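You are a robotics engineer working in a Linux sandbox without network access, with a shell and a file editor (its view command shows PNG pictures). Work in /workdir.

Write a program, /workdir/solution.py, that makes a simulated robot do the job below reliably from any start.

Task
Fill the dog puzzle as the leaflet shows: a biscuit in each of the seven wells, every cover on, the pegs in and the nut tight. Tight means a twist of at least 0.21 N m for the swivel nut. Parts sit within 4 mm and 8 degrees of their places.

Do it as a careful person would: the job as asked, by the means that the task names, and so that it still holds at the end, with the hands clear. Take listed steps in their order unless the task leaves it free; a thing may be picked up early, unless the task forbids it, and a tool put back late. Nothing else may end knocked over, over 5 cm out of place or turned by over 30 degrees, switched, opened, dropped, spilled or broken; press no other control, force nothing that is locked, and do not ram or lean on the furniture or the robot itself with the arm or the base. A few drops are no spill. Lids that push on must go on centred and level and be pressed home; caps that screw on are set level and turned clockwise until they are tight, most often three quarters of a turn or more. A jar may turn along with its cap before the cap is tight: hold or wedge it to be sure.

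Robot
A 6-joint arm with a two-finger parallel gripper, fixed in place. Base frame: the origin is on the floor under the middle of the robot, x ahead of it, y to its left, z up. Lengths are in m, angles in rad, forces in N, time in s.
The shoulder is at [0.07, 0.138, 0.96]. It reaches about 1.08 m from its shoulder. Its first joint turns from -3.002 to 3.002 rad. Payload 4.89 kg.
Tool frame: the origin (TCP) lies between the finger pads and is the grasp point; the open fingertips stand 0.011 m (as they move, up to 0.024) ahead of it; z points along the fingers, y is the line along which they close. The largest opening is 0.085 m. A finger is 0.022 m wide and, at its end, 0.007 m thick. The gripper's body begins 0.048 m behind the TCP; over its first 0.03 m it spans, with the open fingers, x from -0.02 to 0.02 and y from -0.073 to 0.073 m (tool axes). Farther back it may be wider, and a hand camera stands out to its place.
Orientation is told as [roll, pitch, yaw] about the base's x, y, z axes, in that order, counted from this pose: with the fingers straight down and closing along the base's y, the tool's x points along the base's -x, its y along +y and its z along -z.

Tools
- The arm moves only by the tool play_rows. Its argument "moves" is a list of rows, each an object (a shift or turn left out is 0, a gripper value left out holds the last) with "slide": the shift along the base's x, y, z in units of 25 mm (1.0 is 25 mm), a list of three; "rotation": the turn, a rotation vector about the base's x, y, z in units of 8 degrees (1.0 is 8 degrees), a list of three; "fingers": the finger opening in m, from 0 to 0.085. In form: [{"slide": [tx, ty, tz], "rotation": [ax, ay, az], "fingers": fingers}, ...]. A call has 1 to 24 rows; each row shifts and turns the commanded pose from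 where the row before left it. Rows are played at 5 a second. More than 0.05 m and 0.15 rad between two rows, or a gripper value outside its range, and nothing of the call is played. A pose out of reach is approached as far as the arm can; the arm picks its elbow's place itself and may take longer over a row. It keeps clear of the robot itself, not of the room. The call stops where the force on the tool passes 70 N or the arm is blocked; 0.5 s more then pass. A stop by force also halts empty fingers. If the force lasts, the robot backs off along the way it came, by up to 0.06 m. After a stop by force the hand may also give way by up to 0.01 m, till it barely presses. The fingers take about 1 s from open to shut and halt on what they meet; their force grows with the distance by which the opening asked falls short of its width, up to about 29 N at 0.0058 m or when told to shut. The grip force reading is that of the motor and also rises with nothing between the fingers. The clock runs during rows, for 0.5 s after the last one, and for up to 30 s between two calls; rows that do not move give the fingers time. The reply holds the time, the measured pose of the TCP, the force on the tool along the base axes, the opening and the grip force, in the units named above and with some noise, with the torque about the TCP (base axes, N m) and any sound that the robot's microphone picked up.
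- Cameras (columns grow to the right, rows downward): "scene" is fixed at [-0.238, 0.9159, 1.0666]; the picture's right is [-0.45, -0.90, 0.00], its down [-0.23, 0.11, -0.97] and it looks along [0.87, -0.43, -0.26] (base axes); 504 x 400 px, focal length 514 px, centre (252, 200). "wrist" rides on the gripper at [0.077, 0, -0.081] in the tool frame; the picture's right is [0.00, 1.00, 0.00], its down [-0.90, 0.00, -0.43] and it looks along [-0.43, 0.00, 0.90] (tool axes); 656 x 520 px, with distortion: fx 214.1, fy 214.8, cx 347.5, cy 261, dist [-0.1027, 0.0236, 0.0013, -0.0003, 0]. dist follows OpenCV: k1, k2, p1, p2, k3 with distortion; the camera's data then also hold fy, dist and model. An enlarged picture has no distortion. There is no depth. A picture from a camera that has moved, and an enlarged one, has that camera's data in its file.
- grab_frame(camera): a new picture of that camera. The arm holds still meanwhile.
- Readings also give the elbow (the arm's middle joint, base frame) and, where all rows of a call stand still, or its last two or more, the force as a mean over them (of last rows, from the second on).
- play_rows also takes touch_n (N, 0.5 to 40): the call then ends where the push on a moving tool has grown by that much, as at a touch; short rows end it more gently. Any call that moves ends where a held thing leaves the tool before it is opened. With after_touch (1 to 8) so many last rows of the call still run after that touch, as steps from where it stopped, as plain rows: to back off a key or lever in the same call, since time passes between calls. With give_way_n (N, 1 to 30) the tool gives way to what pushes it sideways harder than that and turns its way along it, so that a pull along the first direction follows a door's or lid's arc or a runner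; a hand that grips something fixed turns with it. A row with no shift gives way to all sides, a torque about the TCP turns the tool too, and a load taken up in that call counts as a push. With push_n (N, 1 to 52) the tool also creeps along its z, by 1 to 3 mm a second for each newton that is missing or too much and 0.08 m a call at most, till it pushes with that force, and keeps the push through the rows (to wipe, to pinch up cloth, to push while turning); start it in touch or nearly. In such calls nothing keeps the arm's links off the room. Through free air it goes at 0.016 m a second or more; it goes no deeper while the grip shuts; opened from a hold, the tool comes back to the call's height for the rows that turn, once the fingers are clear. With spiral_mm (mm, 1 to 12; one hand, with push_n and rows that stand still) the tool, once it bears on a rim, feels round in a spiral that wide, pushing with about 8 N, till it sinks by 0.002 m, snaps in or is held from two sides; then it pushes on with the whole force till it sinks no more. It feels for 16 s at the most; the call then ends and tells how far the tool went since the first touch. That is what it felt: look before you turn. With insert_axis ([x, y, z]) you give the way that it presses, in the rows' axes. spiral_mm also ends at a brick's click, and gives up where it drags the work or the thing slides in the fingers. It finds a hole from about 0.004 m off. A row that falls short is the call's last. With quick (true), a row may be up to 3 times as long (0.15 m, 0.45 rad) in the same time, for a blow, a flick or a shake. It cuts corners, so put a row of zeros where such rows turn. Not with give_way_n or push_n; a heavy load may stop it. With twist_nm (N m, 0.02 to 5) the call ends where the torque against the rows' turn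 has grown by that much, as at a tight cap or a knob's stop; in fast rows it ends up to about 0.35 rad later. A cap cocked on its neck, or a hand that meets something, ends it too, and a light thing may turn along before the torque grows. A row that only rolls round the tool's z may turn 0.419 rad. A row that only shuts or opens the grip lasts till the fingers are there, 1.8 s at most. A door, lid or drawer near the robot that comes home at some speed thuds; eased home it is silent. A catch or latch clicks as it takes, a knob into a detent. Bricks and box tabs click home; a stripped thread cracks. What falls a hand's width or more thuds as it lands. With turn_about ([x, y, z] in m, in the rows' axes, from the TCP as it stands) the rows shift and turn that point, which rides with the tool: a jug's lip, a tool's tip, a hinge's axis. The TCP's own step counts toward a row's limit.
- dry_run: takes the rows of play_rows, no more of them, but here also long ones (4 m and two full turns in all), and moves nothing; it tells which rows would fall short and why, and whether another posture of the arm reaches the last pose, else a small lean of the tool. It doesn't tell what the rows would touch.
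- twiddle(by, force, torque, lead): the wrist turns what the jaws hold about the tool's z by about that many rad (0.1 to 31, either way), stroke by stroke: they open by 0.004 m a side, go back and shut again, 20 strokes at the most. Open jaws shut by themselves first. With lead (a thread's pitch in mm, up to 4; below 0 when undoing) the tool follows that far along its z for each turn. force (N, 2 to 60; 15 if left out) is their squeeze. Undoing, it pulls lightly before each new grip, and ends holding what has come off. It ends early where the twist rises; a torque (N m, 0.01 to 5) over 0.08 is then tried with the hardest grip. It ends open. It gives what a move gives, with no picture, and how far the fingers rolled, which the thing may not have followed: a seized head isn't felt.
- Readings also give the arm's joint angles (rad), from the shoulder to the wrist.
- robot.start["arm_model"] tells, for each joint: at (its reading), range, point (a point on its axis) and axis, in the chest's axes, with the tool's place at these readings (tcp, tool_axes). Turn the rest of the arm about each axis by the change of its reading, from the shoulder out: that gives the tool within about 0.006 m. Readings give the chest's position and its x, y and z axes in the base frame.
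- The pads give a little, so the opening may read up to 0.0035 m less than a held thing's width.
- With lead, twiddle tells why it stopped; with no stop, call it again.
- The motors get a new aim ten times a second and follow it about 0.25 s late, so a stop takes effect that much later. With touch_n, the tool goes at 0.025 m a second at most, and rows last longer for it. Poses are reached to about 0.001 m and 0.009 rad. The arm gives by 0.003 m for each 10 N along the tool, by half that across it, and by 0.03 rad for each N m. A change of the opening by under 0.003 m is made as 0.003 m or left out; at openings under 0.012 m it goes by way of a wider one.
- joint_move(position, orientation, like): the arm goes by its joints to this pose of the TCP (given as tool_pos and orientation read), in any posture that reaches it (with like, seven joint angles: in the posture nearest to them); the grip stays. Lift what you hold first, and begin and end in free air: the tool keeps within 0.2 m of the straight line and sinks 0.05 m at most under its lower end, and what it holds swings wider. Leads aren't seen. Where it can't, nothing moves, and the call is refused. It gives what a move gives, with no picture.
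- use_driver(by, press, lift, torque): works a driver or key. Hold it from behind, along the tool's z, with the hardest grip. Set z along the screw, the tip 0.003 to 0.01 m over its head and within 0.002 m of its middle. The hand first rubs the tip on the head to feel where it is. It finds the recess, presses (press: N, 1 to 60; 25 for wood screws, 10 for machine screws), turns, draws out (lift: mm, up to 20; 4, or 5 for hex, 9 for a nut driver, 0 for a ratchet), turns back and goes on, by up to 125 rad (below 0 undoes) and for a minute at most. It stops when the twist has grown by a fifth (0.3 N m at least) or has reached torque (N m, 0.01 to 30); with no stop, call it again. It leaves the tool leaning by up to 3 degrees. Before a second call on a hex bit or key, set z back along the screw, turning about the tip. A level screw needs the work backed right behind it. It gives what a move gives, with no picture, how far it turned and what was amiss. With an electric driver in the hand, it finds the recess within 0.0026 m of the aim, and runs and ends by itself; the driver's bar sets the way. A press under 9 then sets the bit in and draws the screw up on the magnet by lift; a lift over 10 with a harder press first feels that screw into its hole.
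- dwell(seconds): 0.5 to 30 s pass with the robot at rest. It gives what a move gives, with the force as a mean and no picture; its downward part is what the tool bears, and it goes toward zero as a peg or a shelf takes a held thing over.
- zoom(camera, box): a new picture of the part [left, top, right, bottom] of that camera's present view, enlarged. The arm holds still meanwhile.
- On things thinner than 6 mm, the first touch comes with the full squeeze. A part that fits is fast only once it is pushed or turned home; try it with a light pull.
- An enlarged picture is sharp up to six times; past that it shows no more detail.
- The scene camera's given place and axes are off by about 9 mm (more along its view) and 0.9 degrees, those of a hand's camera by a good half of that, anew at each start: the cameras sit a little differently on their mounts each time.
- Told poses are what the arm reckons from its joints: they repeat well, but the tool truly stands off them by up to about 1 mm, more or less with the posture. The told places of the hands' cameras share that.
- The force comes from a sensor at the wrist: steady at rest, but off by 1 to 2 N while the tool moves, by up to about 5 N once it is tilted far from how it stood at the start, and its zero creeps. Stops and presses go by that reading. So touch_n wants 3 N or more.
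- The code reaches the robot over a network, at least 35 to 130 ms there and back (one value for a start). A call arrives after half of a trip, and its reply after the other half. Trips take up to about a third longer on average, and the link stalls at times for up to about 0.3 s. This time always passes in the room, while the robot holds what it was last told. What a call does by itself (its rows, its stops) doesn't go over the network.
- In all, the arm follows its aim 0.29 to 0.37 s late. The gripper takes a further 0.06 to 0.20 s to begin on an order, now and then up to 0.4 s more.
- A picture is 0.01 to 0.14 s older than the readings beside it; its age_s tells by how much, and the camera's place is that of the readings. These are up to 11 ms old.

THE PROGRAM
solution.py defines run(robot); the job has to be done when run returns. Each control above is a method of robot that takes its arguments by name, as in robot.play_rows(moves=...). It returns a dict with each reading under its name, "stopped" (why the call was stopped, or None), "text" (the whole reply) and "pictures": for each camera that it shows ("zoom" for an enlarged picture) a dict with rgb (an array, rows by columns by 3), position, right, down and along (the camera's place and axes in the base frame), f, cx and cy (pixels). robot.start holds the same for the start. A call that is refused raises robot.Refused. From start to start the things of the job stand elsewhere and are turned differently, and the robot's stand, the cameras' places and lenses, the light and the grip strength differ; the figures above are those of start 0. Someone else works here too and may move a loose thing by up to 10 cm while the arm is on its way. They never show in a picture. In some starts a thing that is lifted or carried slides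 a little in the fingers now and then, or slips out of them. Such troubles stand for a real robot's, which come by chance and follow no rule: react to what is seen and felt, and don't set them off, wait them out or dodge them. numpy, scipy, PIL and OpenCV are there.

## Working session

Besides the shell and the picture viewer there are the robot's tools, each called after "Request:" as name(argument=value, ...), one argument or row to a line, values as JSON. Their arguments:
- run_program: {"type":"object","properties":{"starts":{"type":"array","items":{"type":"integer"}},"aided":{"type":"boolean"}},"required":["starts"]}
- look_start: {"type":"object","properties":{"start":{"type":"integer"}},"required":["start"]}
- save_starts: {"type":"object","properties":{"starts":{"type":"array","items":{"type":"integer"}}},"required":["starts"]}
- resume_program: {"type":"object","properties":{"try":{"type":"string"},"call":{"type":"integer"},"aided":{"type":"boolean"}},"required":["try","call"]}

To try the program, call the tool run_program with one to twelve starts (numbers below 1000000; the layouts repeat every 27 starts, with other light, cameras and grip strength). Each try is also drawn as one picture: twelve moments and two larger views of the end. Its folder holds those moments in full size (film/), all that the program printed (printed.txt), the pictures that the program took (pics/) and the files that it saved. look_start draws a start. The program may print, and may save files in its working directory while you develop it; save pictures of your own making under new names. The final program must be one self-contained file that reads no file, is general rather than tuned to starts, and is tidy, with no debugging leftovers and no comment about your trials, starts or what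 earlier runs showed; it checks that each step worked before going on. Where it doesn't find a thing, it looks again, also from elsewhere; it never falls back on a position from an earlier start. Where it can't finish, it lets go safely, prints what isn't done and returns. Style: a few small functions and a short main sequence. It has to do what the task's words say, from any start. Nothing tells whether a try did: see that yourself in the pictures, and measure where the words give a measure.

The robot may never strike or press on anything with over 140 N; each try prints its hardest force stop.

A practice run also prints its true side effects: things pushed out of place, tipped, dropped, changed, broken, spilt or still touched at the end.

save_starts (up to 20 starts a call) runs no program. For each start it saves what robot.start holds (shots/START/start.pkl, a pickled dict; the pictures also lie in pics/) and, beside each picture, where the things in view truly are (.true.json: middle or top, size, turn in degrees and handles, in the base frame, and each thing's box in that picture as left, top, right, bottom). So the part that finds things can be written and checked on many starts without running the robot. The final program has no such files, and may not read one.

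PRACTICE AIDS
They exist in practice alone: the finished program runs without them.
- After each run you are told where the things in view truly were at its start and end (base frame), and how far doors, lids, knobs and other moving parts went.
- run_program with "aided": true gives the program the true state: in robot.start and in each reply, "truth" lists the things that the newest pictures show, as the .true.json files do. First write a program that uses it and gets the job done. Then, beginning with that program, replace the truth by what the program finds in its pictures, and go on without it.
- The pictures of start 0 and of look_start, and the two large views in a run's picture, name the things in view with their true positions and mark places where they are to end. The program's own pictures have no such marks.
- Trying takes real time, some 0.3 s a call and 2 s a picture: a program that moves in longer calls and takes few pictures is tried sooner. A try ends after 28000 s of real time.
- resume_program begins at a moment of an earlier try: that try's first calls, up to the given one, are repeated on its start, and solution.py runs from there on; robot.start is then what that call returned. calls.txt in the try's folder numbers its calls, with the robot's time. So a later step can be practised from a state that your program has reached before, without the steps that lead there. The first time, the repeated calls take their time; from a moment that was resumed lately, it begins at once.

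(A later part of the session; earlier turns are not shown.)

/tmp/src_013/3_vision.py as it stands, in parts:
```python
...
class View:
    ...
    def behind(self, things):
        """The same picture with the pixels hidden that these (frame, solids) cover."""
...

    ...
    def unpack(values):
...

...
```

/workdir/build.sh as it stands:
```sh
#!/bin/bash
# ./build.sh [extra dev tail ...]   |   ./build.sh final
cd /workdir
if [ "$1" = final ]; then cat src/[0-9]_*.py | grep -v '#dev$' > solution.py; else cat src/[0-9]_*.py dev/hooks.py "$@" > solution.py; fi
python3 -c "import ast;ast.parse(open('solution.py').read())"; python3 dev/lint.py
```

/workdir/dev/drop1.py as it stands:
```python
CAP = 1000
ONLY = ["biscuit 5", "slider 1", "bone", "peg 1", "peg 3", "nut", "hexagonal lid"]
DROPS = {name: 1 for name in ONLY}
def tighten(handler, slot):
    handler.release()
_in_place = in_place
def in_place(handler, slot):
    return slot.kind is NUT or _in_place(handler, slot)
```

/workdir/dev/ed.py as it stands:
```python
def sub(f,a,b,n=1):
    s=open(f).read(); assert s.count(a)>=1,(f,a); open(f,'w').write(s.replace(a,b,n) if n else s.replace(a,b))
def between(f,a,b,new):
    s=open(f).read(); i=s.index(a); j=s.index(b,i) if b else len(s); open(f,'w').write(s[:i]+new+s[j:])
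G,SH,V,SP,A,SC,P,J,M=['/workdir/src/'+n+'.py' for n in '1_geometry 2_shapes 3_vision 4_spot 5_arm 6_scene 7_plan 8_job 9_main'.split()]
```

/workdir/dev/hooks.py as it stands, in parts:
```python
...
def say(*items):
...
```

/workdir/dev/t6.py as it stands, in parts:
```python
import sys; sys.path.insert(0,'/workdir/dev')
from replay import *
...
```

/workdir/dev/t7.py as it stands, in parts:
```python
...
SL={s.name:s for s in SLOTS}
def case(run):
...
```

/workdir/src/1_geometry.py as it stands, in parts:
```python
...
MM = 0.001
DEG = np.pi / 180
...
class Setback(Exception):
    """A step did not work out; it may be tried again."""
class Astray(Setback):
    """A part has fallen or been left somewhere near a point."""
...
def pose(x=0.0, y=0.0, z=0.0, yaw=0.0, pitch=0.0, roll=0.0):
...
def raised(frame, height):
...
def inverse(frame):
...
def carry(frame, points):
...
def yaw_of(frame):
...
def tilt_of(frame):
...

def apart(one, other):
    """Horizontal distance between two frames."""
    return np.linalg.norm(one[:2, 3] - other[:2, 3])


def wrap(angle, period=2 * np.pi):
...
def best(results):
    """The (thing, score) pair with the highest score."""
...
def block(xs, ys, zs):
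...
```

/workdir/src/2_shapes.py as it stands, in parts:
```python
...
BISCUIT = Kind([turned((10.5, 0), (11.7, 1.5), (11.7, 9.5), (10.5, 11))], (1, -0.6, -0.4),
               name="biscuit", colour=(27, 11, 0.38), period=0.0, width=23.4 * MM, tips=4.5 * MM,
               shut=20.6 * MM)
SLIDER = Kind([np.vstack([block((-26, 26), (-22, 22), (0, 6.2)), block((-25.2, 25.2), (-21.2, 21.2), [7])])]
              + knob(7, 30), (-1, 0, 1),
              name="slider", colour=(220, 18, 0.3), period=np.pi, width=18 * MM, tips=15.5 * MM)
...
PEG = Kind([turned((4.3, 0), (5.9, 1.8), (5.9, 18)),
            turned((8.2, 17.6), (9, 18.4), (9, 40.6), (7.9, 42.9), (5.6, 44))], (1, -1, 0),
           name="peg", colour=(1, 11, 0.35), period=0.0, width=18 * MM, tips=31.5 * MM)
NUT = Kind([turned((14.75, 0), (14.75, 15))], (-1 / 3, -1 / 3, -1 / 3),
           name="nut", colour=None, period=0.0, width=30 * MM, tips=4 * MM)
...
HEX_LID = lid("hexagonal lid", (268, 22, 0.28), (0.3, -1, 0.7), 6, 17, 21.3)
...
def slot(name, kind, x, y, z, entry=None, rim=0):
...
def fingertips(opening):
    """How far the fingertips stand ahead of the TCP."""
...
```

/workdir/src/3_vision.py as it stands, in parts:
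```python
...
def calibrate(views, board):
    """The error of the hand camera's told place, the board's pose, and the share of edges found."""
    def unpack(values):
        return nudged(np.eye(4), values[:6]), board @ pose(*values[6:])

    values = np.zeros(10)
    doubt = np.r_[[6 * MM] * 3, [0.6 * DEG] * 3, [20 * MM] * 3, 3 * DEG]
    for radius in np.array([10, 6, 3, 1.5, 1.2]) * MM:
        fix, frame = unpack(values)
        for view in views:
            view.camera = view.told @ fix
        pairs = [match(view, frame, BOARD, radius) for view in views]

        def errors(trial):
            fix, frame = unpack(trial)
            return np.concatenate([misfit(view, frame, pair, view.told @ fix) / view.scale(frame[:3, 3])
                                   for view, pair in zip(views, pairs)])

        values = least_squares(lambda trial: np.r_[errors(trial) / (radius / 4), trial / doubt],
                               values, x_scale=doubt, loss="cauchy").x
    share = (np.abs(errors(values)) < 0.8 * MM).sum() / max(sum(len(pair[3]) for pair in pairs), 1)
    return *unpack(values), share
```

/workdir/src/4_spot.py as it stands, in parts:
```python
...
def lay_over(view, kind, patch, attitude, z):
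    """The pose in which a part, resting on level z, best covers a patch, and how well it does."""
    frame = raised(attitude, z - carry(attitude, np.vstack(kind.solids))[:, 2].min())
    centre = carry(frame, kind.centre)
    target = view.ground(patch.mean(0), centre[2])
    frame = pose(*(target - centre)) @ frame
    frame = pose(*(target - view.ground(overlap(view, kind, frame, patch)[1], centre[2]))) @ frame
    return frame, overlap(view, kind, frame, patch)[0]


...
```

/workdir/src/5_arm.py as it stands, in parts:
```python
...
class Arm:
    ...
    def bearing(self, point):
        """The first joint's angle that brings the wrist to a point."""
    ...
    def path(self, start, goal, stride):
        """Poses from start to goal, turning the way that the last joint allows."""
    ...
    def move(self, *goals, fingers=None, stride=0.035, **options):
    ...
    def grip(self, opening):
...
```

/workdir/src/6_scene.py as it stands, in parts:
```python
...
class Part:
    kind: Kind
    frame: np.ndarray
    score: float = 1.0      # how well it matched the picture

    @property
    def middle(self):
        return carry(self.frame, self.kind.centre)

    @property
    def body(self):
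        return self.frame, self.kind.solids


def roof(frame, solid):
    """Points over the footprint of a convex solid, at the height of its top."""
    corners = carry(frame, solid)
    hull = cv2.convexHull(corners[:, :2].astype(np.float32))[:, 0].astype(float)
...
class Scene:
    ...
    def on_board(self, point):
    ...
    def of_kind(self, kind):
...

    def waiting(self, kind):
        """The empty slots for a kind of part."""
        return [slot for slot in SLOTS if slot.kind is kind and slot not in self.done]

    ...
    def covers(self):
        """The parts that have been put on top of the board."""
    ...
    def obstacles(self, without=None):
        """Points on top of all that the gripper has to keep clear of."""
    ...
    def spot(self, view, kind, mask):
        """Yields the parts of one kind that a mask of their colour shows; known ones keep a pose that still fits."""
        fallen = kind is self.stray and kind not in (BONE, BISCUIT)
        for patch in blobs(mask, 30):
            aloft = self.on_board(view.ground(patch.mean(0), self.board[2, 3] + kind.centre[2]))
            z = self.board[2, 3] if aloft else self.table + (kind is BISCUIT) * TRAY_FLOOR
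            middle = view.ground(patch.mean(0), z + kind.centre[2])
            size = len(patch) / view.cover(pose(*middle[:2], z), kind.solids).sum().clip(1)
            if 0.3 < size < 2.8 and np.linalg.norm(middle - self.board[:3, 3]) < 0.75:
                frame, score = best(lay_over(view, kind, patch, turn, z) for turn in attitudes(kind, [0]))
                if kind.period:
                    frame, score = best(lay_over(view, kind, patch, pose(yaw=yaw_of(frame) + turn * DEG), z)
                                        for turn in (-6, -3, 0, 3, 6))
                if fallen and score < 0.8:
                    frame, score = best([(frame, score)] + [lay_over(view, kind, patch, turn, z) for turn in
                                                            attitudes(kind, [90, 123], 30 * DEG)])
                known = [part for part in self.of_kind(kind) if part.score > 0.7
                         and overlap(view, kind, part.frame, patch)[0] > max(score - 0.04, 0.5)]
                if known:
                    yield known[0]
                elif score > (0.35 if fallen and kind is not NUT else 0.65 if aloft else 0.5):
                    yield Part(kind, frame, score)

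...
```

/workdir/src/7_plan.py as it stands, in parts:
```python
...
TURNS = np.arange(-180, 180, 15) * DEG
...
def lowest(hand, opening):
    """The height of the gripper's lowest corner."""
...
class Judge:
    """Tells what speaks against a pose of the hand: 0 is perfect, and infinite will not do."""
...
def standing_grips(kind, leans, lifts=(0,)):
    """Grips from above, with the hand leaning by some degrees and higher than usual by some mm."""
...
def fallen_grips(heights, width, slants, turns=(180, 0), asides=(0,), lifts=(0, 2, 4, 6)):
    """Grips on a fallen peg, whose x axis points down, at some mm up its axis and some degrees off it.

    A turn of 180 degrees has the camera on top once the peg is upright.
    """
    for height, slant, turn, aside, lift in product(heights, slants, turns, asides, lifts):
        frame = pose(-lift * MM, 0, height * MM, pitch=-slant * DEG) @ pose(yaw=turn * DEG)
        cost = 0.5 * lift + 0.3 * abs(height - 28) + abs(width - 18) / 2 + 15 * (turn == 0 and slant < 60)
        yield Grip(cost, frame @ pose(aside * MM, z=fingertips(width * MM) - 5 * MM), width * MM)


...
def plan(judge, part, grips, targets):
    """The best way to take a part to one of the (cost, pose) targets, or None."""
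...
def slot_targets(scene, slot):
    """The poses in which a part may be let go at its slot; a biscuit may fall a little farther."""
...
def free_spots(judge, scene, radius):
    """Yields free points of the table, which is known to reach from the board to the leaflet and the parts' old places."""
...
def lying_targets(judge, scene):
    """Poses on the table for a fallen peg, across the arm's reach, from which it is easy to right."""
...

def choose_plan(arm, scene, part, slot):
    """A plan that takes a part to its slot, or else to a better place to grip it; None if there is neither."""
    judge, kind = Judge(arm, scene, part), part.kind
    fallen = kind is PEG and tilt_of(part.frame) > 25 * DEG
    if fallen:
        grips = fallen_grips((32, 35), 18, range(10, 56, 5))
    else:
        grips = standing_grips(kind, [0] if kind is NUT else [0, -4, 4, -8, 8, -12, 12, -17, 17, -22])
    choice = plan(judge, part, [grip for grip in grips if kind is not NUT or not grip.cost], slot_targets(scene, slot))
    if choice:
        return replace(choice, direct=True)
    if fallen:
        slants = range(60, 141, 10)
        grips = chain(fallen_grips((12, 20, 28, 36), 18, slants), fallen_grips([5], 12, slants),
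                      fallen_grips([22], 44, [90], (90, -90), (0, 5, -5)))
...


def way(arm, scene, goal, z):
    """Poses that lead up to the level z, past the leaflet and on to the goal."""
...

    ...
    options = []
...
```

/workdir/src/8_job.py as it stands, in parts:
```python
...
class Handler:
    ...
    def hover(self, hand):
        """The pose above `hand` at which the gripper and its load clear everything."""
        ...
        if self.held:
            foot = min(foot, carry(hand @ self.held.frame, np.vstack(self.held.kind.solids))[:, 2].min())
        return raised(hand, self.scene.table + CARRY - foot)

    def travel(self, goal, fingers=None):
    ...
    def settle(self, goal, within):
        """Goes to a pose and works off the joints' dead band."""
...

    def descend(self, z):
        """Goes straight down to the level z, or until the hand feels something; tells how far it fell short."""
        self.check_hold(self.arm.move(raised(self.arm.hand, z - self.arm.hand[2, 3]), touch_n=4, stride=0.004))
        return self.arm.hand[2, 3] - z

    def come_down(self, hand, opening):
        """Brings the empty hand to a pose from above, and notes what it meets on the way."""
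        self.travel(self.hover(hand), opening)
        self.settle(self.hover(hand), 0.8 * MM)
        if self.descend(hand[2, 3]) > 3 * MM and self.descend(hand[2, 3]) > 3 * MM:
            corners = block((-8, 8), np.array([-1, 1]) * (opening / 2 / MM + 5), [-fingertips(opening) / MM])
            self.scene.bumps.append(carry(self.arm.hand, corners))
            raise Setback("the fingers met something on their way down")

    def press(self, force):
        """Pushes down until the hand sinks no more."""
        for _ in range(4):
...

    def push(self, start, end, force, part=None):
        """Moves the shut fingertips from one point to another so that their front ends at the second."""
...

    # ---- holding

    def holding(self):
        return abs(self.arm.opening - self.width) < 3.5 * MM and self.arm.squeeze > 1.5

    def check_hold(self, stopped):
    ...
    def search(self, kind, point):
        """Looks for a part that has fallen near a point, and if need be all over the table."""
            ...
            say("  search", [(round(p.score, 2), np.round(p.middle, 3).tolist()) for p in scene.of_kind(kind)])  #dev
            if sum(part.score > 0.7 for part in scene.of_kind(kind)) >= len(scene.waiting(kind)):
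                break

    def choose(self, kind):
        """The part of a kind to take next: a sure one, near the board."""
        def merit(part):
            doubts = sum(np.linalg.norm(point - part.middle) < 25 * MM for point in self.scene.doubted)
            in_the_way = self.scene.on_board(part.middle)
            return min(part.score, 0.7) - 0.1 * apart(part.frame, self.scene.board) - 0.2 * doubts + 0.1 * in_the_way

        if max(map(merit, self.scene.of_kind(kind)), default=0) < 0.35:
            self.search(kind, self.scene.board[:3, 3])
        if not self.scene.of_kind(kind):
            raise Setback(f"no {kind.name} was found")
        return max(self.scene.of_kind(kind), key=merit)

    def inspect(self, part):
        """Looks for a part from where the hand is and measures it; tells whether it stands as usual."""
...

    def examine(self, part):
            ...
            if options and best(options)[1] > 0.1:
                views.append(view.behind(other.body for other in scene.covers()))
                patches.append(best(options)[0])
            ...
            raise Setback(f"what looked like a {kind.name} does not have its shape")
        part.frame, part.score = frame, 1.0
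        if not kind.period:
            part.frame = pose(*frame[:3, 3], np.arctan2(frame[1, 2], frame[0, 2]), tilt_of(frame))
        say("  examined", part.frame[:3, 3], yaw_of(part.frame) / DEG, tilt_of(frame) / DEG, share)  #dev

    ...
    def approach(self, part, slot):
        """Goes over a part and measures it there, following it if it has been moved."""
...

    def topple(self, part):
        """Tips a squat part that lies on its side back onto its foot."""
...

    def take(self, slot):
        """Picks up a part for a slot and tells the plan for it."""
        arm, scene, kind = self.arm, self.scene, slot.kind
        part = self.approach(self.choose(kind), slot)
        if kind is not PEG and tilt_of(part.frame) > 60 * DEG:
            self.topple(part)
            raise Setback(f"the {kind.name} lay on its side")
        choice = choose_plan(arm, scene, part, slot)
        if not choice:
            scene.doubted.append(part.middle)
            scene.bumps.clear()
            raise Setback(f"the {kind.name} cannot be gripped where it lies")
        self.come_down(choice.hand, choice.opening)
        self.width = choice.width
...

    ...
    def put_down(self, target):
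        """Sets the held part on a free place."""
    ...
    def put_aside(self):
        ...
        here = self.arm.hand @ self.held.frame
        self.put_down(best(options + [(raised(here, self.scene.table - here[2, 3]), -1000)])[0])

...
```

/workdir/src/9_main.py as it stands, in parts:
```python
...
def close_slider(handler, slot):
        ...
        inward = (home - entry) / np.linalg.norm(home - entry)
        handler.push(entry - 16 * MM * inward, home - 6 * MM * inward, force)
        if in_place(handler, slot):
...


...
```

```bash
cd /workdir; cat > /tmp/e1.py <<'E'
import sys; sys.path.insert(0,'/workdir/dev')
from ed import *
# geometry helpers
sub(G,'''def apart(one, other):''','''def unspun(frame):
    """The frame turned about its z until its x points down."""
    return pose(*frame[:3, 3], np.arctan2(frame[1, 2], frame[0, 2]), tilt_of(frame))


def apart(one, other):''')
sub(SH,'''    @property
    def radius(self):
        return max(np.linalg.norm(solid[:, :2], axis=1).max() for solid in self.solids)
''','''    @property
    def radius(self):
        return max(np.linalg.norm(solid[:, :2], axis=1).max() for solid in self.solids)

    def levels(self, frame):
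        """The heights of its corners in a pose."""
        return carry(frame, np.vstack(self.solids))[:, 2]

    def resting(self, frame, z):
        """The pose raised or lowered until it rests on the level z."""
        return raised(frame, z - self.levels(frame).min())
''')
sub(SP,"frame = raised(attitude, z - carry(attitude, np.vstack(kind.solids))[:, 2].min())","frame = kind.resting(attitude, z)")
sub(V,"return *unpack(values), share\n\n","return *unpack(values), share\n")
# scene
sub(SC,'''    def waiting(self, kind):''','''    def credit(self, part):
        """How sure it is that a part is there to be taken."""
        return part.score - 0.25 * sum(np.linalg.norm(point - part.middle) < 25 * MM for point in self.doubted)

    def sure(self, kind):
        return [part for part in self.of_kind(kind) if self.credit(part) > 0.68]

    def waiting(self, kind):''')
sub(SC,"elif score > (0.35 if fallen and kind is not NUT else 0.65 if aloft else 0.5):","elif score > (0.6 if kind is NUT else 0.35 if fallen else 0.65 if aloft else 0.5):")
# plan
sub(P,'"""Grips on a fallen peg, whose x axis points down, at some mm up its axis and some degrees off it.\n\n    A turn of 180 degrees has the camera on top once the peg is upright.','"""Grips on a fallen part, whose x axis points down, at some mm up its axis and some degrees off it.\n\n    A turn of 180 degrees has the camera on top once the part is upright.')
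between(P,"def choose_plan(","def way(",'''def righting_plan(judge, scene, part):
    """A plan that stands a squat part up from its side far enough for it to fall on its foot."""
    kind, spin = part.kind, inverse(unspun(part.frame)) @ part.frame
    height = kind.height / MM
    heights, slants = ([height / 2], range(30, 151, 10)) if kind in (NUT, BISCUIT) else ([height - 8], range(40, 91, 5))
    grips = [replace(grip, frame=inverse(spin) @ grip.frame) for grip in fallen_grips(heights, kind.width / MM, slants)]
    targets = [(cost + 0.3 * tilt, kind.resting(target @ pose(pitch=tilt * DEG) @ spin, scene.table))
               for cost, target in rest_targets(judge, scene, kind) for tilt in (0, 15, 28, 38)]
    return plan(judge, part, grips, targets)


def choose_plan(arm, scene, part, slot):
    """A plan that takes a part to its slot, or else to a better place to grip it; None if there is neither."""
    judge, kind, tilt = Judge(arm, scene, part), part.kind, tilt_of(part.frame)
    fallen = kind is PEG and tilt > 25 * DEG
    if fallen:
        grips = fallen_grips((32, 35), 18, range(10, 56, 5))
    else:
        grips = standing_grips(kind, [0] if kind is NUT else [0, -4, 4, -8, 8, -12, 12, -17, 17, -22])
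    choice = plan(judge, part, [grip for grip in grips if kind is not NUT or not grip.cost], slot_targets(scene, slot))
    if choice:
        return replace(choice, direct=True)
    if fallen:
        slants = range(60, 141, 10)
        grips = chain(fallen_grips((12, 20, 28, 36, 40), 18, slants), fallen_grips([5], 12, slants),
                      fallen_grips([22], 44, [90], (90, -90), (0, 5, -5)))
        return plan(judge, part, grips, lying_targets(judge, scene))
    choice = plan(judge, part, standing_grips(kind, range(-36, 37, 6), (0, 3, 6)), rest_targets(judge, scene, kind))
    return righting_plan(judge, scene, part) if not choice and tilt > 25 * DEG else choice


''')
# handler
sub(J,"carry(hand @ self.held.frame, np.vstack(self.held.kind.solids))[:, 2].min())","self.held.kind.levels(hand @ self.held.frame).min())")
between(J,"    def descend(","    def press(",'''    def descend(self, z):
        """Goes straight down to the level z; tells whether the hand met something before it."""
        stopped = self.arm.move(raised(self.arm.hand, z - self.arm.hand[2, 3]), touch_n=4, stride=0.004)
        self.check_hold(stopped)
        return bool(stopped) and self.arm.hand[2, 3] > z + 1 * MM

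    def come_down(self, hand, opening):
        """Brings the empty hand to a pose from above, and notes what it meets on the way."""
        self.travel(self.hover(hand), opening)
        self.settle(self.hover(hand), 0.8 * MM)
        if self.descend(hand[2, 3]) and self.descend(hand[2, 3]):
            corners = block((-8, 8), np.array([-1, 1]) * (opening / 2 / MM + 5), [-fingertips(opening) / MM])
            self.scene.bumps.append(carry(self.arm.hand, corners))
            raise Setback("the fingers met something on their way down")

''')
between(J,"    def push(","    # ---- holding",'''    def set_tips(self, point, shift, without=None):
        """Brings the shut fingertips to a point, turned so that they have room for a shift from there."""
        judge, options = Judge(self.arm, self.scene, without), []
        for quarter, lean in product(range(4), (0, -8, 8, -16, 16, -24, 24)):
            hand = pose(*point, np.arctan2(shift[1], shift[0]) + quarter * np.pi / 2, lean * DEG) @ pose(z=fingertips(0))
            hand = raised(hand, point[2] - lowest(hand, 0))
            options.append((hand, -max(judge(pose(*(share * shift)) @ hand, 0) for share in (0, 0.5, 1))))
        hand, merit = best(options)
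        if not np.isfinite(merit):
            raise Setback("there is no room for the fingers")
        self.come_down(hand, 0)

    def push(self, start, end, force):
        """Moves the shut fingertips from one point to another, or until they feel a force."""
        self.set_tips(start, end - start)
        self.arm.shift(end - start, touch_n=force, stride=0.004)
        say("  pushed", self.arm.hand[:3, 3], self.arm.force, tilt_of(self.arm.hand) / DEG)  #dev
        self.arm.shift(3 * MM * (start - end) / np.linalg.norm(start - end))
        self.arm.move(self.hover(self.arm.hand))

    def drag(self, part):
        """Draws a part away from what hems it in, with the shut fingertips on its top."""
        levels, points = part.kind.levels(part.frame), self.scene.obstacles(part)
        walls = points[points[:, 2] > levels.min() + 3 * MM, :2]
        shift = max((carry(pose(yaw=turn), [25 * MM, 0, 0]) for turn in TURNS),
                    key=lambda shift: np.linalg.norm(walls - (part.middle + shift)[:2], axis=1).min())
        self.set_tips(np.r_[part.middle[:2], levels.max() + 3 * MM], shift, part)
        self.descend(self.arm.hand[2, 3] - 6 * MM)
        self.arm.shift(shift, push_n=3, insert_axis=[0, 0, -1], stride=0.003)
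        self.arm.move(self.hover(self.arm.hand))

''')
sub(J,"return abs(self.arm.opening - self.width) < 3.5 * MM and self.arm.squeeze > 1.5","return -3.5 * MM < self.arm.opening - self.width < 1.8 * MM and self.arm.squeeze > 1.5")
sub(J,"if sum(part.score > 0.7 for part in scene.of_kind(kind)) >= len(scene.waiting(kind)):","if len(scene.sure(kind)) >= len(scene.waiting(kind)):")
between(J,"    def choose(","    def inspect(",'''    def choose(self, kind):
        """The part of a kind to take next: a sure one, on the board or near it."""
        def merit(part):
            return scene.credit(part) - 0.3 * apart(part.frame, scene.board) + 0.2 * scene.on_board(part.middle)

        scene = self.scene
        if not scene.sure(kind):
            self.search(kind, max(scene.of_kind(kind), key=merit).middle if scene.of_kind(kind) else scene.board[:3, 3])
        if not scene.of_kind(kind):
            raise Setback(f"no {kind.name} was found")
        return max(scene.of_kind(kind), key=merit)

''')
sub(J,"views.append(view.behind(other.body for other in scene.covers()))","views.append(view)")
sub(J,'''        part.frame, part.score = frame, 1.0
        if not kind.period:
            part.frame = pose(*frame[:3, 3], np.arctan2(frame[1, 2], frame[0, 2]), tilt_of(frame))
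''','''        part.frame, part.score = frame if kind.period else unspun(frame), 1.0
''')
between(J,"    def topple(","        self.come_down(choice.hand",'''    def take(self, slot):
        """Picks up a part for a slot and tells the plan for it."""
        arm, scene, kind = self.arm, self.scene, slot.kind
        part = self.approach(self.choose(kind), slot)
        choice = choose_plan(arm, scene, part, slot)
        if not choice:
            scene.doubted.append(part.middle)
            scene.bumps.clear()
            self.drag(part)
            raise Astray(f"the {kind.name} could not be gripped where it lay", part.middle)
''')
sub(J,"self.put_down(best(options + [(raised(here, self.scene.table - here[2, 3]), -1000)])[0])","self.put_down(best(options + [(self.held.kind.resting(here, self.scene.table), -1000)])[0])")
sub(M,"handler.push(entry - 16 * MM * inward, home - 6 * MM * inward, force)","handler.push(entry - 28 * MM * inward, home - 18 * MM * inward, force)")
E
python3 /tmp/e1.py; ./build.sh; grep -h '^  grip' runs/013*/log.txt runs/015*/log.txt | awk '{printf "%.1f ", $2}' | tr ' ' '\n' | sort -n | uniq -c | tr '\n' ';' | sed 's/  */ /g'; cat dev/off.py | head -30; cat dev/t6.py
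```

```text
unused ['_', '_note']
unused methods []
 1 0.0; 30 17.5; 7 17.6; 23 17.7; 1 17.9; 1 20.4; 1 21.7; 3 22.3; 3 22.4; 1 22.7; 9 22.8; 3 22.9; 3 23.1; 4 23.2; 6 23.3; 1 29.0; 1 29.2; 1 29.3; 1 29.4; 5 30.0; 1 30.1; 6 39.9; 4 40.0; 3 40.1;import sys; sys.path.insert(0,'/workdir')
from solution import *
import solution as S
import pickle,json,glob
from sheet import sheet
def pic(f):
    p=json.load(open(f[:-4]+'.json')); p['rgb']=cv2.imread(f)[:,:,::-1].copy(); return p
def zooms(run): return sorted(glob.glob(f'/workdir/runs/{run}/pics/*zoom.png'))
def truth(s): return json.load(open(f'/workdir/shots/{s}/pics/000_scene.true.json'))['things']
def load(run, idx, opening):
    fix,board,mount,gains=pickle.load(open(f'/workdir/runs/{run}/cal.pkl','rb'))
    p=pic(zooms(run)[idx]); v=View(p,gains,fix,camera_frame(p)@inverse(mount),opening); v.rgb=p['rgb']; return v,board
def draw(im,view,frame,solids,col=(0,255,255)):
    m=view.cover(frame,solids).astype(np.uint8)
    cs,_=cv2.findContours(m,cv2.RETR_LIST,cv2.CHAIN_APPROX_NONE); cv2.drawContours(im,cs,-1,col,1)
KN={k.name:k for k in KINDS}
def entries(run): return pickle.load(open(f'/workdir/runs/{run}/log.pkl','rb'))
_z={}
def eview(run,e):
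    if run not in _z: _z[run]=sorted(glob.glob(f'/workdir/runs/{run}/pics/*zoom.png'),key=lambda f:int(f.split('/')[-1].split('_')[0]))
    p=pic(_z[run][e['index']]); v=View(p,e['gains'],e['fix'],e['hand'],e['opening']); v.rgb=p['rgb']; return v
def overlay(v,kind,frame,hidden=None,r=0.8*MM):
    im=v.rgb[:,:,::-1].copy()
    pts,n,found,clear=match(v,frame,kind,r,hidden)
    for a in v.project(carry(frame,pts)): cv2.circle(im,tuple(np.round(a).astype(int)),1,(0,255,255),-1)
    cs,_=cv2.findContours(v.hidden.astype(np.uint8),cv2.RETR_LIST,cv2.CHAIN_APPROX_NONE); cv2.drawContours(im,cs,-1,(0,255,0),1)
    return im
import sys; sys.path.insert(0,'/workdir/dev')
from replay import *
run=sys.argv[1]
S.DROPS.clear(); S.say=lambda *a:None
old=S.choose_plan; cases=[]
def cp(arm,scene,part,slot):
    r=old(arm,scene,part,slot)
    if r is None:
        import copy; a=copy.copy(arm); a.robot=None
        pickle.dump((a,scene.board,scene.leaflet,[(p.kind.name,p.frame,p.score) for p in scene.loose if p is not part],[s.name for s in scene.done],part.kind.name,part.frame,slot.name),open(f'/tmp/case_{run}.pkl','wb')); raise End('x')
    return r
S.choose_plan=cp
replay(run)
```

```bash
cd /workdir; cat > dev/t9.py <<'E'
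import sys,time; sys.path.insert(0,'/workdir/dev')
from t7 import *
arm,sc,part,slot=case('015_start10')
t=time.time(); c=choose_plan(arm,sc,part,slot); print('peg case', c and (c.direct, round(tilt_of(c.hand)/DEG), c.width), round(time.time()-t,1))
rng=np.random.default_rng(0)
j=Judge(arm,sc)
spots=[s for s,c in free_spots(j,sc,0.03)]
for kind,tilt,sn in ((HEX_LID,122,'hexagonal lid'),(SLIDER,121,'slider 1'),(NUT,90,'nut'),(BISCUIT,90,'biscuit 1')):
    out=[]
    for k in range(8):
        if k%2: p=spots[rng.integers(len(spots))]
        else: p=carry(sc.board,[rng.uniform(0,0.12),rng.uniform(-0.01,0.09),0])
        fr=kind.resting(pose(*p,rng.uniform(0,6.28),tilt*DEG)@pose(yaw=np.pi/2*(kind is SLIDER)),p[2])
        t=time.time(); c=choose_plan(arm,sc,Part(kind,fr),SL[sn])
        out.append((round(wrap(yaw_of(unspun(fr))-arm.bearing(p))/DEG), c and (round(tilt_of(c.hand)/DEG), round(tilt_of(c.target@inverse(fr)@c.hand)/DEG), round(tilt_of(c.target)/DEG)), round(time.time()-t)))
    print(kind.name,out)
E
python3 dev/t9.py
```

```text
peg case (False, 11, 0.018000000000000002) 4.5
hexagonal lid [(-24, None, 0), (-114, None, 1), (-139, (32, 52, 38), 10), (149, (42, 52, 28), 8), (-42, None, 0), (-43, None, 0), (-87, None, 2), (143, (37, 47, 38), 7)]
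slider [(-29, (31, 52, 38), 3), (-165, (31, 52, 38), 4), (97, (51, 55, 15), 19), (-50, (36, 47, 38), 3), (-168, (31, 52, 38), 11), (89, None, 0), (148, None, 2), (57, None, 0)]
nut [(-67, (30, 32, 28), 9), (156, (40, 35, 15), 7), (81, (54, 36, 0), 2), (90, (30, 32, 28), 8), (-174, (30, 32, 28), 5), (-107, (10, 52, 28), 10), (-83, (54, 36, 0), 2), (-27, (20, 42, 28), 8)]
biscuit [(125, (55, 36, 0), 1), (36, (10, 42, 38), 3), (33, (10, 42, 38), 4), (-17, (10, 42, 38), 3), (-157, (30, 32, 28), 6), (-68, (20, 32, 38), 7), (-170, (0, 52, 38), 5), (-78, (30, 22, 38), 4)]
```

```bash
cd /workdir; cat > /tmp/e2.py <<'E'
import sys; sys.path.insert(0,'/workdir/dev')
from ed import *
between(P,"def righting_plan(","def choose_plan(",'''def righting_plan(judge, scene, part):
    """A plan that takes a squat part by its rim or knob and stands it up far enough to fall on its foot."""
    kind, spin = part.kind, inverse(unspun(part.frame)) @ part.frame
    rim = carry(spin, max(kind.solids, key=lambda solid: np.ptp(solid[:, 1]))) / MM
    grips = list(fallen_grips([rim[:, 2].mean()], np.ptp(rim[:, 1]), range(35, 126, 10)))
    if len(kind.solids) > 1:
        grips += fallen_grips([kind.height / MM - 8], kind.width / MM, range(60, 91, 10))
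    targets = [(cost + 0.3 * tilt, kind.resting(target @ pose(pitch=tilt * DEG) @ spin, scene.table))
               for cost, target in rest_targets(judge, scene, kind)[::2] for tilt in (0, 20, 36, 51)]
    return plan(judge, part, [replace(grip, frame=inverse(spin) @ grip.frame) for grip in grips], targets)


''')
E
python3 /tmp/e2.py; ./build.sh; python3 dev/t9.py
```

```text
unused ['_', '_note']
unused methods []
peg case (False, 11, 0.018000000000000002) 5.0
hexagonal lid [(-24, (17, 54, 51), 2), (-114, (17, 54, 51), 2), (-139, (32, 54, 36), 4), (149, (32, 54, 36), 3), (-42, (17, 54, 51), 2), (-43, None, 0), (-87, (47, 55, 20), 5), (143, (32, 54, 36), 2)]
slider [(-29, (31, 54, 36), 3), (-165, (31, 54, 36), 2), (97, (51, 50, 20), 6), (-50, (31, 39, 51), 2), (-168, (31, 54, 36), 4), (89, (16, 54, 51), 3), (148, (36, 49, 36), 6), (57, None, 0)]
nut [(-67, (35, 35, 20), 5), (156, (35, 35, 20), 3), (81, (54, 36, 0), 2), (90, (35, 35, 20), 4), (-174, (35, 35, 20), 3), (-107, (5, 49, 36), 5), (-83, (54, 36, 0), 2), (-27, (15, 39, 36), 3)]
biscuit [(125, (55, 36, 0), 1), (36, (5, 34, 51), 2), (33, (5, 49, 36), 3), (-17, (5, 34, 51), 2), (-157, (25, 29, 36), 4), (-68, (15, 39, 36), 4), (-170, (5, 49, 36), 4), (-78, (25, 29, 36), 4)]
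```

```bash
cd /workdir; sed -i 's/^CAP = 1000/CAP = 1300/' dev/drop1.py; ./build.sh dev/drop1.py
```

```text
unused ['_', '_note']
unused methods []
```

Request:
run_program(
  starts=[1,6,8,10,11,13],
)

```text
start 1: the program ran to its end; ended at 519 s after 315 calls; force stops 0; side effects: none; picture: runs/016_start1/film.png
truly, at the start (base frame, m): dog puzzle board middle [0.599, 0.511, 0.765], turned -41.0 degrees; dog biscuit middle [0.329, 0.849, 0.749], turned -25.0 degrees; dog biscuit middle [0.367, 0.81, 0.749], turned -5.0 degrees; dog biscuit middle [0.405, 0.772, 0.749], turned 15.0 degrees; dog biscuit middle [0.443, 0.733, 0.749], turned 35.0 degrees; dog biscuit middle [0.386, 0.867, 0.749], turned 55.0 degrees; dog biscuit middle [0.424, 0.828, 0.749], turned 75.0 degrees; dog biscuit middle [0.462, 0.79, 0.749], turned 95.0 degrees; puzzle slider middle [0.999, 0.384, 0.755], turned -138.0 degrees; puzzle slider middle [0.932, 0.222, 0.755], turned 34.0 degrees; swivel bone middle [0.351, 0.614, 0.745], turned 50.0 degrees; locking peg middle [0.825, 0.361, 0.762], turned 127.0 degrees; locking peg middle [0.74, 0.162, 0.762], turned 139.0 degrees; locking peg middle [0.846, 0.054, 0.762], turned 166.0 degrees; round lid middle [0.801, 0.553, 0.757], turned 62.0 degrees; square lid middle [0.727, 0.633, 0.757], turned 115.0 degrees
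truly, at the end (base frame, m): dog puzzle board middle [0.599, 0.511, 0.765], turned -41.0 degrees; dog biscuit middle [0.329, 0.849, 0.749], turned -25.0 degrees; dog biscuit middle [0.367, 0.81, 0.749], turned -5.0 degrees; dog biscuit middle [0.405, 0.772, 0.749], turned 15.0 degrees; dog biscuit middle [0.677, 0.529, 0.753], turned 22.0 degrees; dog biscuit middle [0.386, 0.867, 0.749], turned 55.0 degrees; dog biscuit middle [0.424, 0.828, 0.749], turned 75.0 degrees; dog biscuit middle [0.462, 0.79, 0.749], turned 95.0 degrees; puzzle slider middle [0.999, 0.384, 0.755], turned -138.0 degrees; puzzle slider middle [0.589, 0.437, 0.782], turned 139.0 degrees; swivel bone middle [0.573, 0.588, 0.772], turned -40.0 degrees; locking peg middle [0.8, 0.221, 0.749], turned -106.0 degrees; locking peg middle [0.617, 0.412, 0.771], turned 98.0 degrees; locking peg middle [0.524, 0.63, 0.781], turned -127.0 degrees; round lid middle [0.801, 0.553, 0.757], turned 62.0 degrees; square lid middle [0.727, 0.633, 0.757], turned 115.0 degrees
biscuit 5: the biscuit slipped out of the fingers
slider 1: the slider slipped out of the fingers
bone: the bone slipped out of the fingers
peg 1: the peg slipped out of the fingers
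peg 3: the peg slipped out of the fingers
peg 3: the peg does not go in
nut: the nut slipped out of the fingers
hexagonal lid: the hexagonal lid slipped out of the fingers
The puzzle is filled and closed.

start 6: the program ran to its end; ended at 575 s after 334 calls; force stops 0; side effects: none; picture: runs/016_start6/film.png
truly, at the start (base frame, m): dog puzzle board middle [0.595, 0.574, 0.765], turned -39.0 degrees; dog biscuit middle [0.338, 0.877, 0.749], turned -28.0 degrees; dog biscuit middle [0.373, 0.836, 0.749], turned -8.0 degrees; dog biscuit middle [0.409, 0.796, 0.749], turned 12.0 degrees; dog biscuit middle [0.445, 0.756, 0.749], turned 32.0 degrees; dog biscuit middle [0.395, 0.892, 0.749], turned 52.0 degrees; dog biscuit middle [0.431, 0.851, 0.749], turned 72.0 degrees; dog biscuit middle [0.467, 0.811, 0.749], turned 92.0 degrees; puzzle slider middle [0.538, 0.382, 0.755], turned -172.0 degrees; puzzle slider middle [0.785, 0.327, 0.755], turned -126.0 degrees; swivel bone middle [0.245, 0.728, 0.745], turned 156.0 degrees; locking peg middle [0.753, 0.629, 0.762], turned 166.0 degrees; locking peg middle [0.682, 0.254, 0.762], turned 18.0 degrees; locking peg middle [0.887, 0.502, 0.762], turned -170.0 degrees; round lid middle [0.408, 0.518, 0.757], turned 154.0 degrees; square lid middle [0.691, 0.336, 0.757], turned 111.0 degrees
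truly, at the end (base frame, m): dog puzzle board middle [0.595, 0.574, 0.765], turned -39.0 degrees; dog biscuit middle [0.338, 0.876, 0.749], turned -28.0 degrees; dog biscuit middle [0.374, 0.836, 0.749], turned -8.0 degrees; dog biscuit middle [0.409, 0.796, 0.749], turned 12.0 degrees; dog biscuit middle [0.675, 0.588, 0.753], turned -5.0 degrees; dog biscuit middle [0.395, 0.892, 0.749], turned 52.0 degrees; dog biscuit middle [0.431, 0.851, 0.749], turned 72.0 degrees; dog biscuit middle [0.467, 0.811, 0.749], turned 92.0 degrees; puzzle slider middle [0.588, 0.5, 0.782], turned 141.0 degrees; puzzle slider middle [0.785, 0.327, 0.755], turned -126.0 degrees; swivel bone middle [0.566, 0.649, 0.772], turned -39.0 degrees; locking peg middle [0.616, 0.476, 0.771], turned -174.0 degrees; locking peg middle [0.516, 0.689, 0.781], turned -141.0 degrees; locking peg middle [0.887, 0.502, 0.762], turned -170.0 degrees; round lid middle [0.408, 0.518, 0.757], turned 154.0 degrees; square lid middle [0.691, 0.336, 0.757], turned 111.0 degrees
biscuit 5: the biscuit slipped out of the fingers
slider 1: the slider slipped out of the fingers
bone: the bone slipped out of the fingers
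peg 1: the peg slipped out of the fingers
peg 3: the peg slipped out of the fingers
nut: the nut slipped out of the fingers
nut: what looked like a nut does not have its shape
hexagonal lid: the hexagonal lid slipped out of the fingers
The puzzle is filled and closed.

start 8: the program ran to its end; ended at 497 s after 242 calls; force stops 0; side effects: none; picture: runs/016_start8/film.png
truly, at the start (base frame, m): dog puzzle board middle [0.607, 0.53, 0.765], turned -36.0 degrees; dog biscuit middle [0.313, 0.839, 0.749], turned -47.0 degrees; dog biscuit middle [0.334, 0.789, 0.749], turned -27.0 degrees; dog biscuit middle [0.355, 0.739, 0.749], turned -7.0 degrees; dog biscuit middle [0.376, 0.689, 0.749], turned 13.0 degrees; dog biscuit middle [0.372, 0.834, 0.749], turned 33.0 degrees; dog biscuit middle [0.393, 0.784, 0.749], turned 53.0 degrees; dog biscuit middle [0.414, 0.735, 0.749], turned 73.0 degrees; puzzle slider middle [0.888, 0.451, 0.755], turned -179.0 degrees; puzzle slider middle [1.016, 0.343, 0.755], turned -19.0 degrees; swivel bone middle [0.269, 0.612, 0.745], turned 142.0 degrees; locking peg middle [0.93, 0.366, 0.762], turned -65.0 degrees; locking peg middle [0.567, 0.295, 0.762], turned -6.0 degrees; locking peg middle [0.763, 0.358, 0.762], turned 31.0 degrees; round lid middle [0.677, 0.284, 0.757], turned 24.0 degrees; square lid middle [0.51, 0.347, 0.757], turned 105.0 degrees
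truly, at the end (base frame, m): dog puzzle board middle [0.607, 0.53, 0.765], turned -36.0 degrees; dog biscuit middle [0.313, 0.839, 0.749], turned -47.0 degrees; dog biscuit middle [0.334, 0.789, 0.749], turned -27.0 degrees; dog biscuit middle [0.355, 0.739, 0.749], turned -7.0 degrees; dog biscuit middle [0.467, 0.631, 0.745], turned 47.0 degrees; dog biscuit middle [0.372, 0.834, 0.749], turned 33.0 degrees; dog biscuit middle [0.393, 0.784, 0.749], turned 53.0 degrees; dog biscuit middle [0.688, 0.551, 0.753], turned 57.0 degrees; puzzle slider middle [0.667, 0.412, 0.787], turned 156.0 degrees; puzzle slider middle [0.818, 0.454, 0.755], turned -45.0 degrees; swivel bone middle [0.269, 0.612, 0.745], turned 142.0 degrees; locking peg middle [0.93, 0.366, 0.762], turned -65.0 degrees; locking peg middle [0.567, 0.295, 0.762], turned -6.0 degrees; locking peg middle [0.763, 0.358, 0.762], turned 31.0 degrees; round lid middle [0.677, 0.284, 0.757], turned 24.0 degrees; square lid middle [0.51, 0.347, 0.757], turned 105.0 degrees
biscuit 5: the biscuit slipped out of the fingers
slider 1: the slider slipped out of the fingers
slider 1: the fingers met something on their way down
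slider 1: the fingers met something on their way down
Stopped: slider 1 could not be put in
Not done: slider 1, bone, peg 1, peg 3, nut, hexagonal lid.

start 10: the program ran to its end; ended at 1068 s after 515 calls; force stops 0; side effects: none; picture: runs/016_start10/film.png
truly, at the start (base frame, m): dog puzzle board middle [0.559, 0.523, 0.765], turned 51.0 degrees; dog biscuit middle [0.317, 0.863, 0.749], turned -42.0 degrees; dog biscuit middle [0.342, 0.815, 0.749], turned -22.0 degrees; dog biscuit middle [0.367, 0.768, 0.749], turned -2.0 degrees; dog biscuit middle [0.392, 0.72, 0.749], turned 18.0 degrees; dog biscuit middle [0.376, 0.864, 0.749], turned 38.0 degrees; dog biscuit middle [0.401, 0.816, 0.749], turned 58.0 degrees; dog biscuit middle [0.426, 0.768, 0.749], turned 78.0 degrees; puzzle slider middle [0.884, 0.508, 0.755], turned -141.0 degrees; puzzle slider middle [0.582, 0.27, 0.755], turned 154.0 degrees; swivel bone middle [0.306, 0.587, 0.745], turned 121.0 degrees; locking peg middle [0.835, 0.165, 0.762], turned -95.0 degrees; locking peg middle [0.857, 0.427, 0.762], turned 60.0 degrees; locking peg middle [0.893, 0.159, 0.762], turned -147.0 degrees; round lid middle [0.685, 0.18, 0.757], turned 128.0 degrees; square lid middle [0.728, 0.376, 0.757], turned -134.0 degrees
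truly, at the end (base frame, m): dog puzzle board middle [0.559, 0.523, 0.765], turned 51.0 degrees; dog biscuit middle [0.254, 0.785, 0.749], turned -14.0 degrees; dog biscuit middle [0.303, 0.755, 0.749], turned 5.0 degrees; dog biscuit middle [0.347, 0.731, 0.749], turned 22.0 degrees; dog biscuit middle [0.541, 0.601, 0.753], turned -39.0 degrees; dog biscuit middle [0.312, 0.816, 0.749], turned 65.0 degrees; dog biscuit middle [0.359, 0.785, 0.749], turned 83.0 degrees; dog biscuit middle [0.403, 0.763, 0.749], turned -9.0 degrees; puzzle slider middle [0.884, 0.508, 0.755], turned -141.0 degrees; puzzle slider middle [0.633, 0.516, 0.782], turned -129.0 degrees; swivel bone middle [0.485, 0.494, 0.772], turned 51.0 degrees; locking peg middle [0.835, 0.165, 0.762], turned -95.0 degrees; locking peg middle [0.359, 0.541, 0.749], turned -131.0 degrees; locking peg middle [0.893, 0.159, 0.762], turned -147.0 degrees; round lid middle [0.685, 0.18, 0.757], turned 128.0 degrees; square lid middle [0.728, 0.376, 0.757], turned -134.0 degrees
biscuit 5: the biscuit slipped out of the fingers
biscuit 5: the biscuit slipped out of the fingers
biscuit 5: what looked like a biscuit does not have its shape
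biscuit 5: the biscuit slipped out of the fingers
biscuit 5: the biscuit slipped out of the fingers
biscuit 5: the biscuit slipped out of the fingers
biscuit 5: the biscuit slipped out of the fingers
biscuit 5: the biscuit slipped out of the fingers
slider 1: the slider slipped out of the fingers
bone: the bone slipped out of the fingers
peg 1: the peg slipped out of the fingers
peg 1: the fingers met something on their way down
Stopped: peg 1 could not be put in
Not done: peg 1, peg 3, nut, hexagonal lid.

start 11: the program ran to its end; ended at 591 s after 359 calls; force stops 0; side effects: none; picture: runs/016_start11/film.png
truly, at the start (base frame, m): dog puzzle board middle [0.619, 0.046, 0.765], turned -91.0 degrees; dog biscuit middle [0.65, 0.439, 0.749], turned -56.0 degrees; dog biscuit middle [0.664, 0.386, 0.749], turned -36.0 degrees; dog biscuit middle [0.677, 0.334, 0.749], turned -16.0 degrees; dog biscuit middle [0.691, 0.282, 0.749], turned 4.0 degrees; dog biscuit middle [0.708, 0.426, 0.749], turned 24.0 degrees; dog biscuit middle [0.722, 0.373, 0.749], turned 44.0 degrees; dog biscuit middle [0.735, 0.321, 0.749], turned 64.0 degrees; puzzle slider middle [0.598, -0.199, 0.755], turned 110.0 degrees; puzzle slider middle [0.435, 0.117, 0.755], turned 30.0 degrees; swivel bone middle [0.492, 0.46, 0.745], turned -19.0 degrees; locking peg middle [0.456, -0.161, 0.762], turned 68.0 degrees; locking peg middle [0.609, -0.14, 0.762], turned -91.0 degrees; locking peg middle [0.45, -0.201, 0.762], turned 167.0 degrees; round lid middle [0.59, -0.32, 0.757], turned 79.0 degrees; square lid middle [0.805, -0.147, 0.757], turned 51.0 degrees
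truly, at the end (base frame, m): dog puzzle board middle [0.619, 0.046, 0.765], turned -91.0 degrees; dog biscuit middle [0.649, 0.44, 0.749], turned -55.0 degrees; dog biscuit middle [0.683, -0.007, 0.753], turned 96.0 degrees; dog biscuit middle [0.677, 0.336, 0.749], turned -15.0 degrees; dog biscuit middle [0.68, -0.007, 0.764], turned -106.0 degrees; dog biscuit middle [0.707, 0.428, 0.749], turned 25.0 degrees; dog biscuit middle [0.721, 0.375, 0.749], turned 45.0 degrees; dog biscuit middle [0.735, 0.323, 0.749], turned 65.0 degrees; puzzle slider middle [0.555, 0.006, 0.782], turned 89.0 degrees; puzzle slider middle [0.435, 0.117, 0.755], turned 30.0 degrees; swivel bone middle [0.66, 0.116, 0.772], turned -90.0 degrees; locking peg middle [0.556, -0.032, 0.771], turned 37.0 degrees; locking peg middle [0.594, -0.279, 0.749], turned 103.0 degrees; locking peg middle [0.66, 0.18, 0.781], turned -149.0 degrees; round lid middle [0.59, -0.32, 0.757], turned 79.0 degrees; square lid middle [0.804, -0.14, 0.757], turned 46.0 degrees
biscuit 5: the biscuit slipped out of the fingers
biscuit 5: the biscuit does not go in
biscuit 5: the fingers met something on their way down
slider 1: the slider slipped out of the fingers
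bone: the bone slipped out of the fingers
peg 1: the peg slipped out of the fingers
peg 3: the peg slipped out of the fingers
nut: the fingers did not close on the nut
nut: the nut slipped out of the fingers
hexagonal lid: the hexagonal lid slipped out of the fingers
The puzzle is filled and closed.

start 13: the program ran to its end; ended at 810 s after 393 calls; force stops 0; side effects: none; picture: runs/016_start13/film.png
truly, at the start (base frame, m): dog puzzle board middle [0.506, 0.513, 0.765], turned 53.0 degrees; dog biscuit middle [0.264, 0.83, 0.749], turned -36.0 degrees; dog biscuit middle [0.294, 0.786, 0.749], turned -16.0 degrees; dog biscuit middle [0.324, 0.741, 0.749], turned 4.0 degrees; dog biscuit middle [0.354, 0.696, 0.749], turned 24.0 degrees; dog biscuit middle [0.323, 0.837, 0.749], turned 44.0 degrees; dog biscuit middle [0.353, 0.793, 0.749], turned 64.0 degrees; dog biscuit middle [0.383, 0.748, 0.749], turned 84.0 degrees; puzzle slider middle [0.566, 0.306, 0.755], turned 87.0 degrees; puzzle slider middle [0.647, 0.361, 0.755], turned -78.0 degrees; swivel bone middle [0.151, 0.662, 0.745], turned 86.0 degrees; locking peg middle [0.585, 0.212, 0.762], turned -165.0 degrees; locking peg middle [0.736, 0.123, 0.762], turned 3.0 degrees; locking peg middle [0.82, 0.403, 0.762], turned 47.0 degrees; round lid middle [0.735, 0.466, 0.757], turned 32.0 degrees; square lid middle [0.878, 0.381, 0.757], turned -78.0 degrees
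truly, at the end (base frame, m): dog puzzle board middle [0.506, 0.513, 0.765], turned 53.0 degrees; dog biscuit middle [0.264, 0.83, 0.749], turned -36.0 degrees; dog biscuit middle [0.489, 0.597, 0.753], turned -85.0 degrees; dog biscuit middle [0.324, 0.741, 0.749], turned 4.0 degrees; dog biscuit middle [0.354, 0.696, 0.749], turned 24.0 degrees; dog biscuit middle [0.323, 0.837, 0.749], turned 44.0 degrees; dog biscuit middle [0.353, 0.793, 0.749], turned 64.0 degrees; dog biscuit middle [0.383, 0.748, 0.749], turned 84.0 degrees; puzzle slider middle [0.637, 0.241, 0.755], turned 92.0 degrees; puzzle slider middle [0.581, 0.508, 0.782], turned -127.0 degrees; swivel bone middle [0.432, 0.482, 0.772], turned 52.0 degrees; locking peg middle [0.254, 0.686, 0.749], turned -116.0 degrees; locking peg middle [0.736, 0.123, 0.762], turned 3.0 degrees; locking peg middle [0.82, 0.403, 0.762], turned 47.0 degrees; round lid middle [0.735, 0.466, 0.757], turned 32.0 degrees; square lid middle [0.878, 0.381, 0.757], turned -78.0 degrees
biscuit 5: the biscuit slipped out of the fingers
slider 1: the slider slipped out of the fingers
bone: the bone slipped out of the fingers
peg 1: the peg slipped out of the fingers
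Stopped: peg 1 could not be put in
Not done: peg 1, peg 3, nut, hexagonal lid.
```

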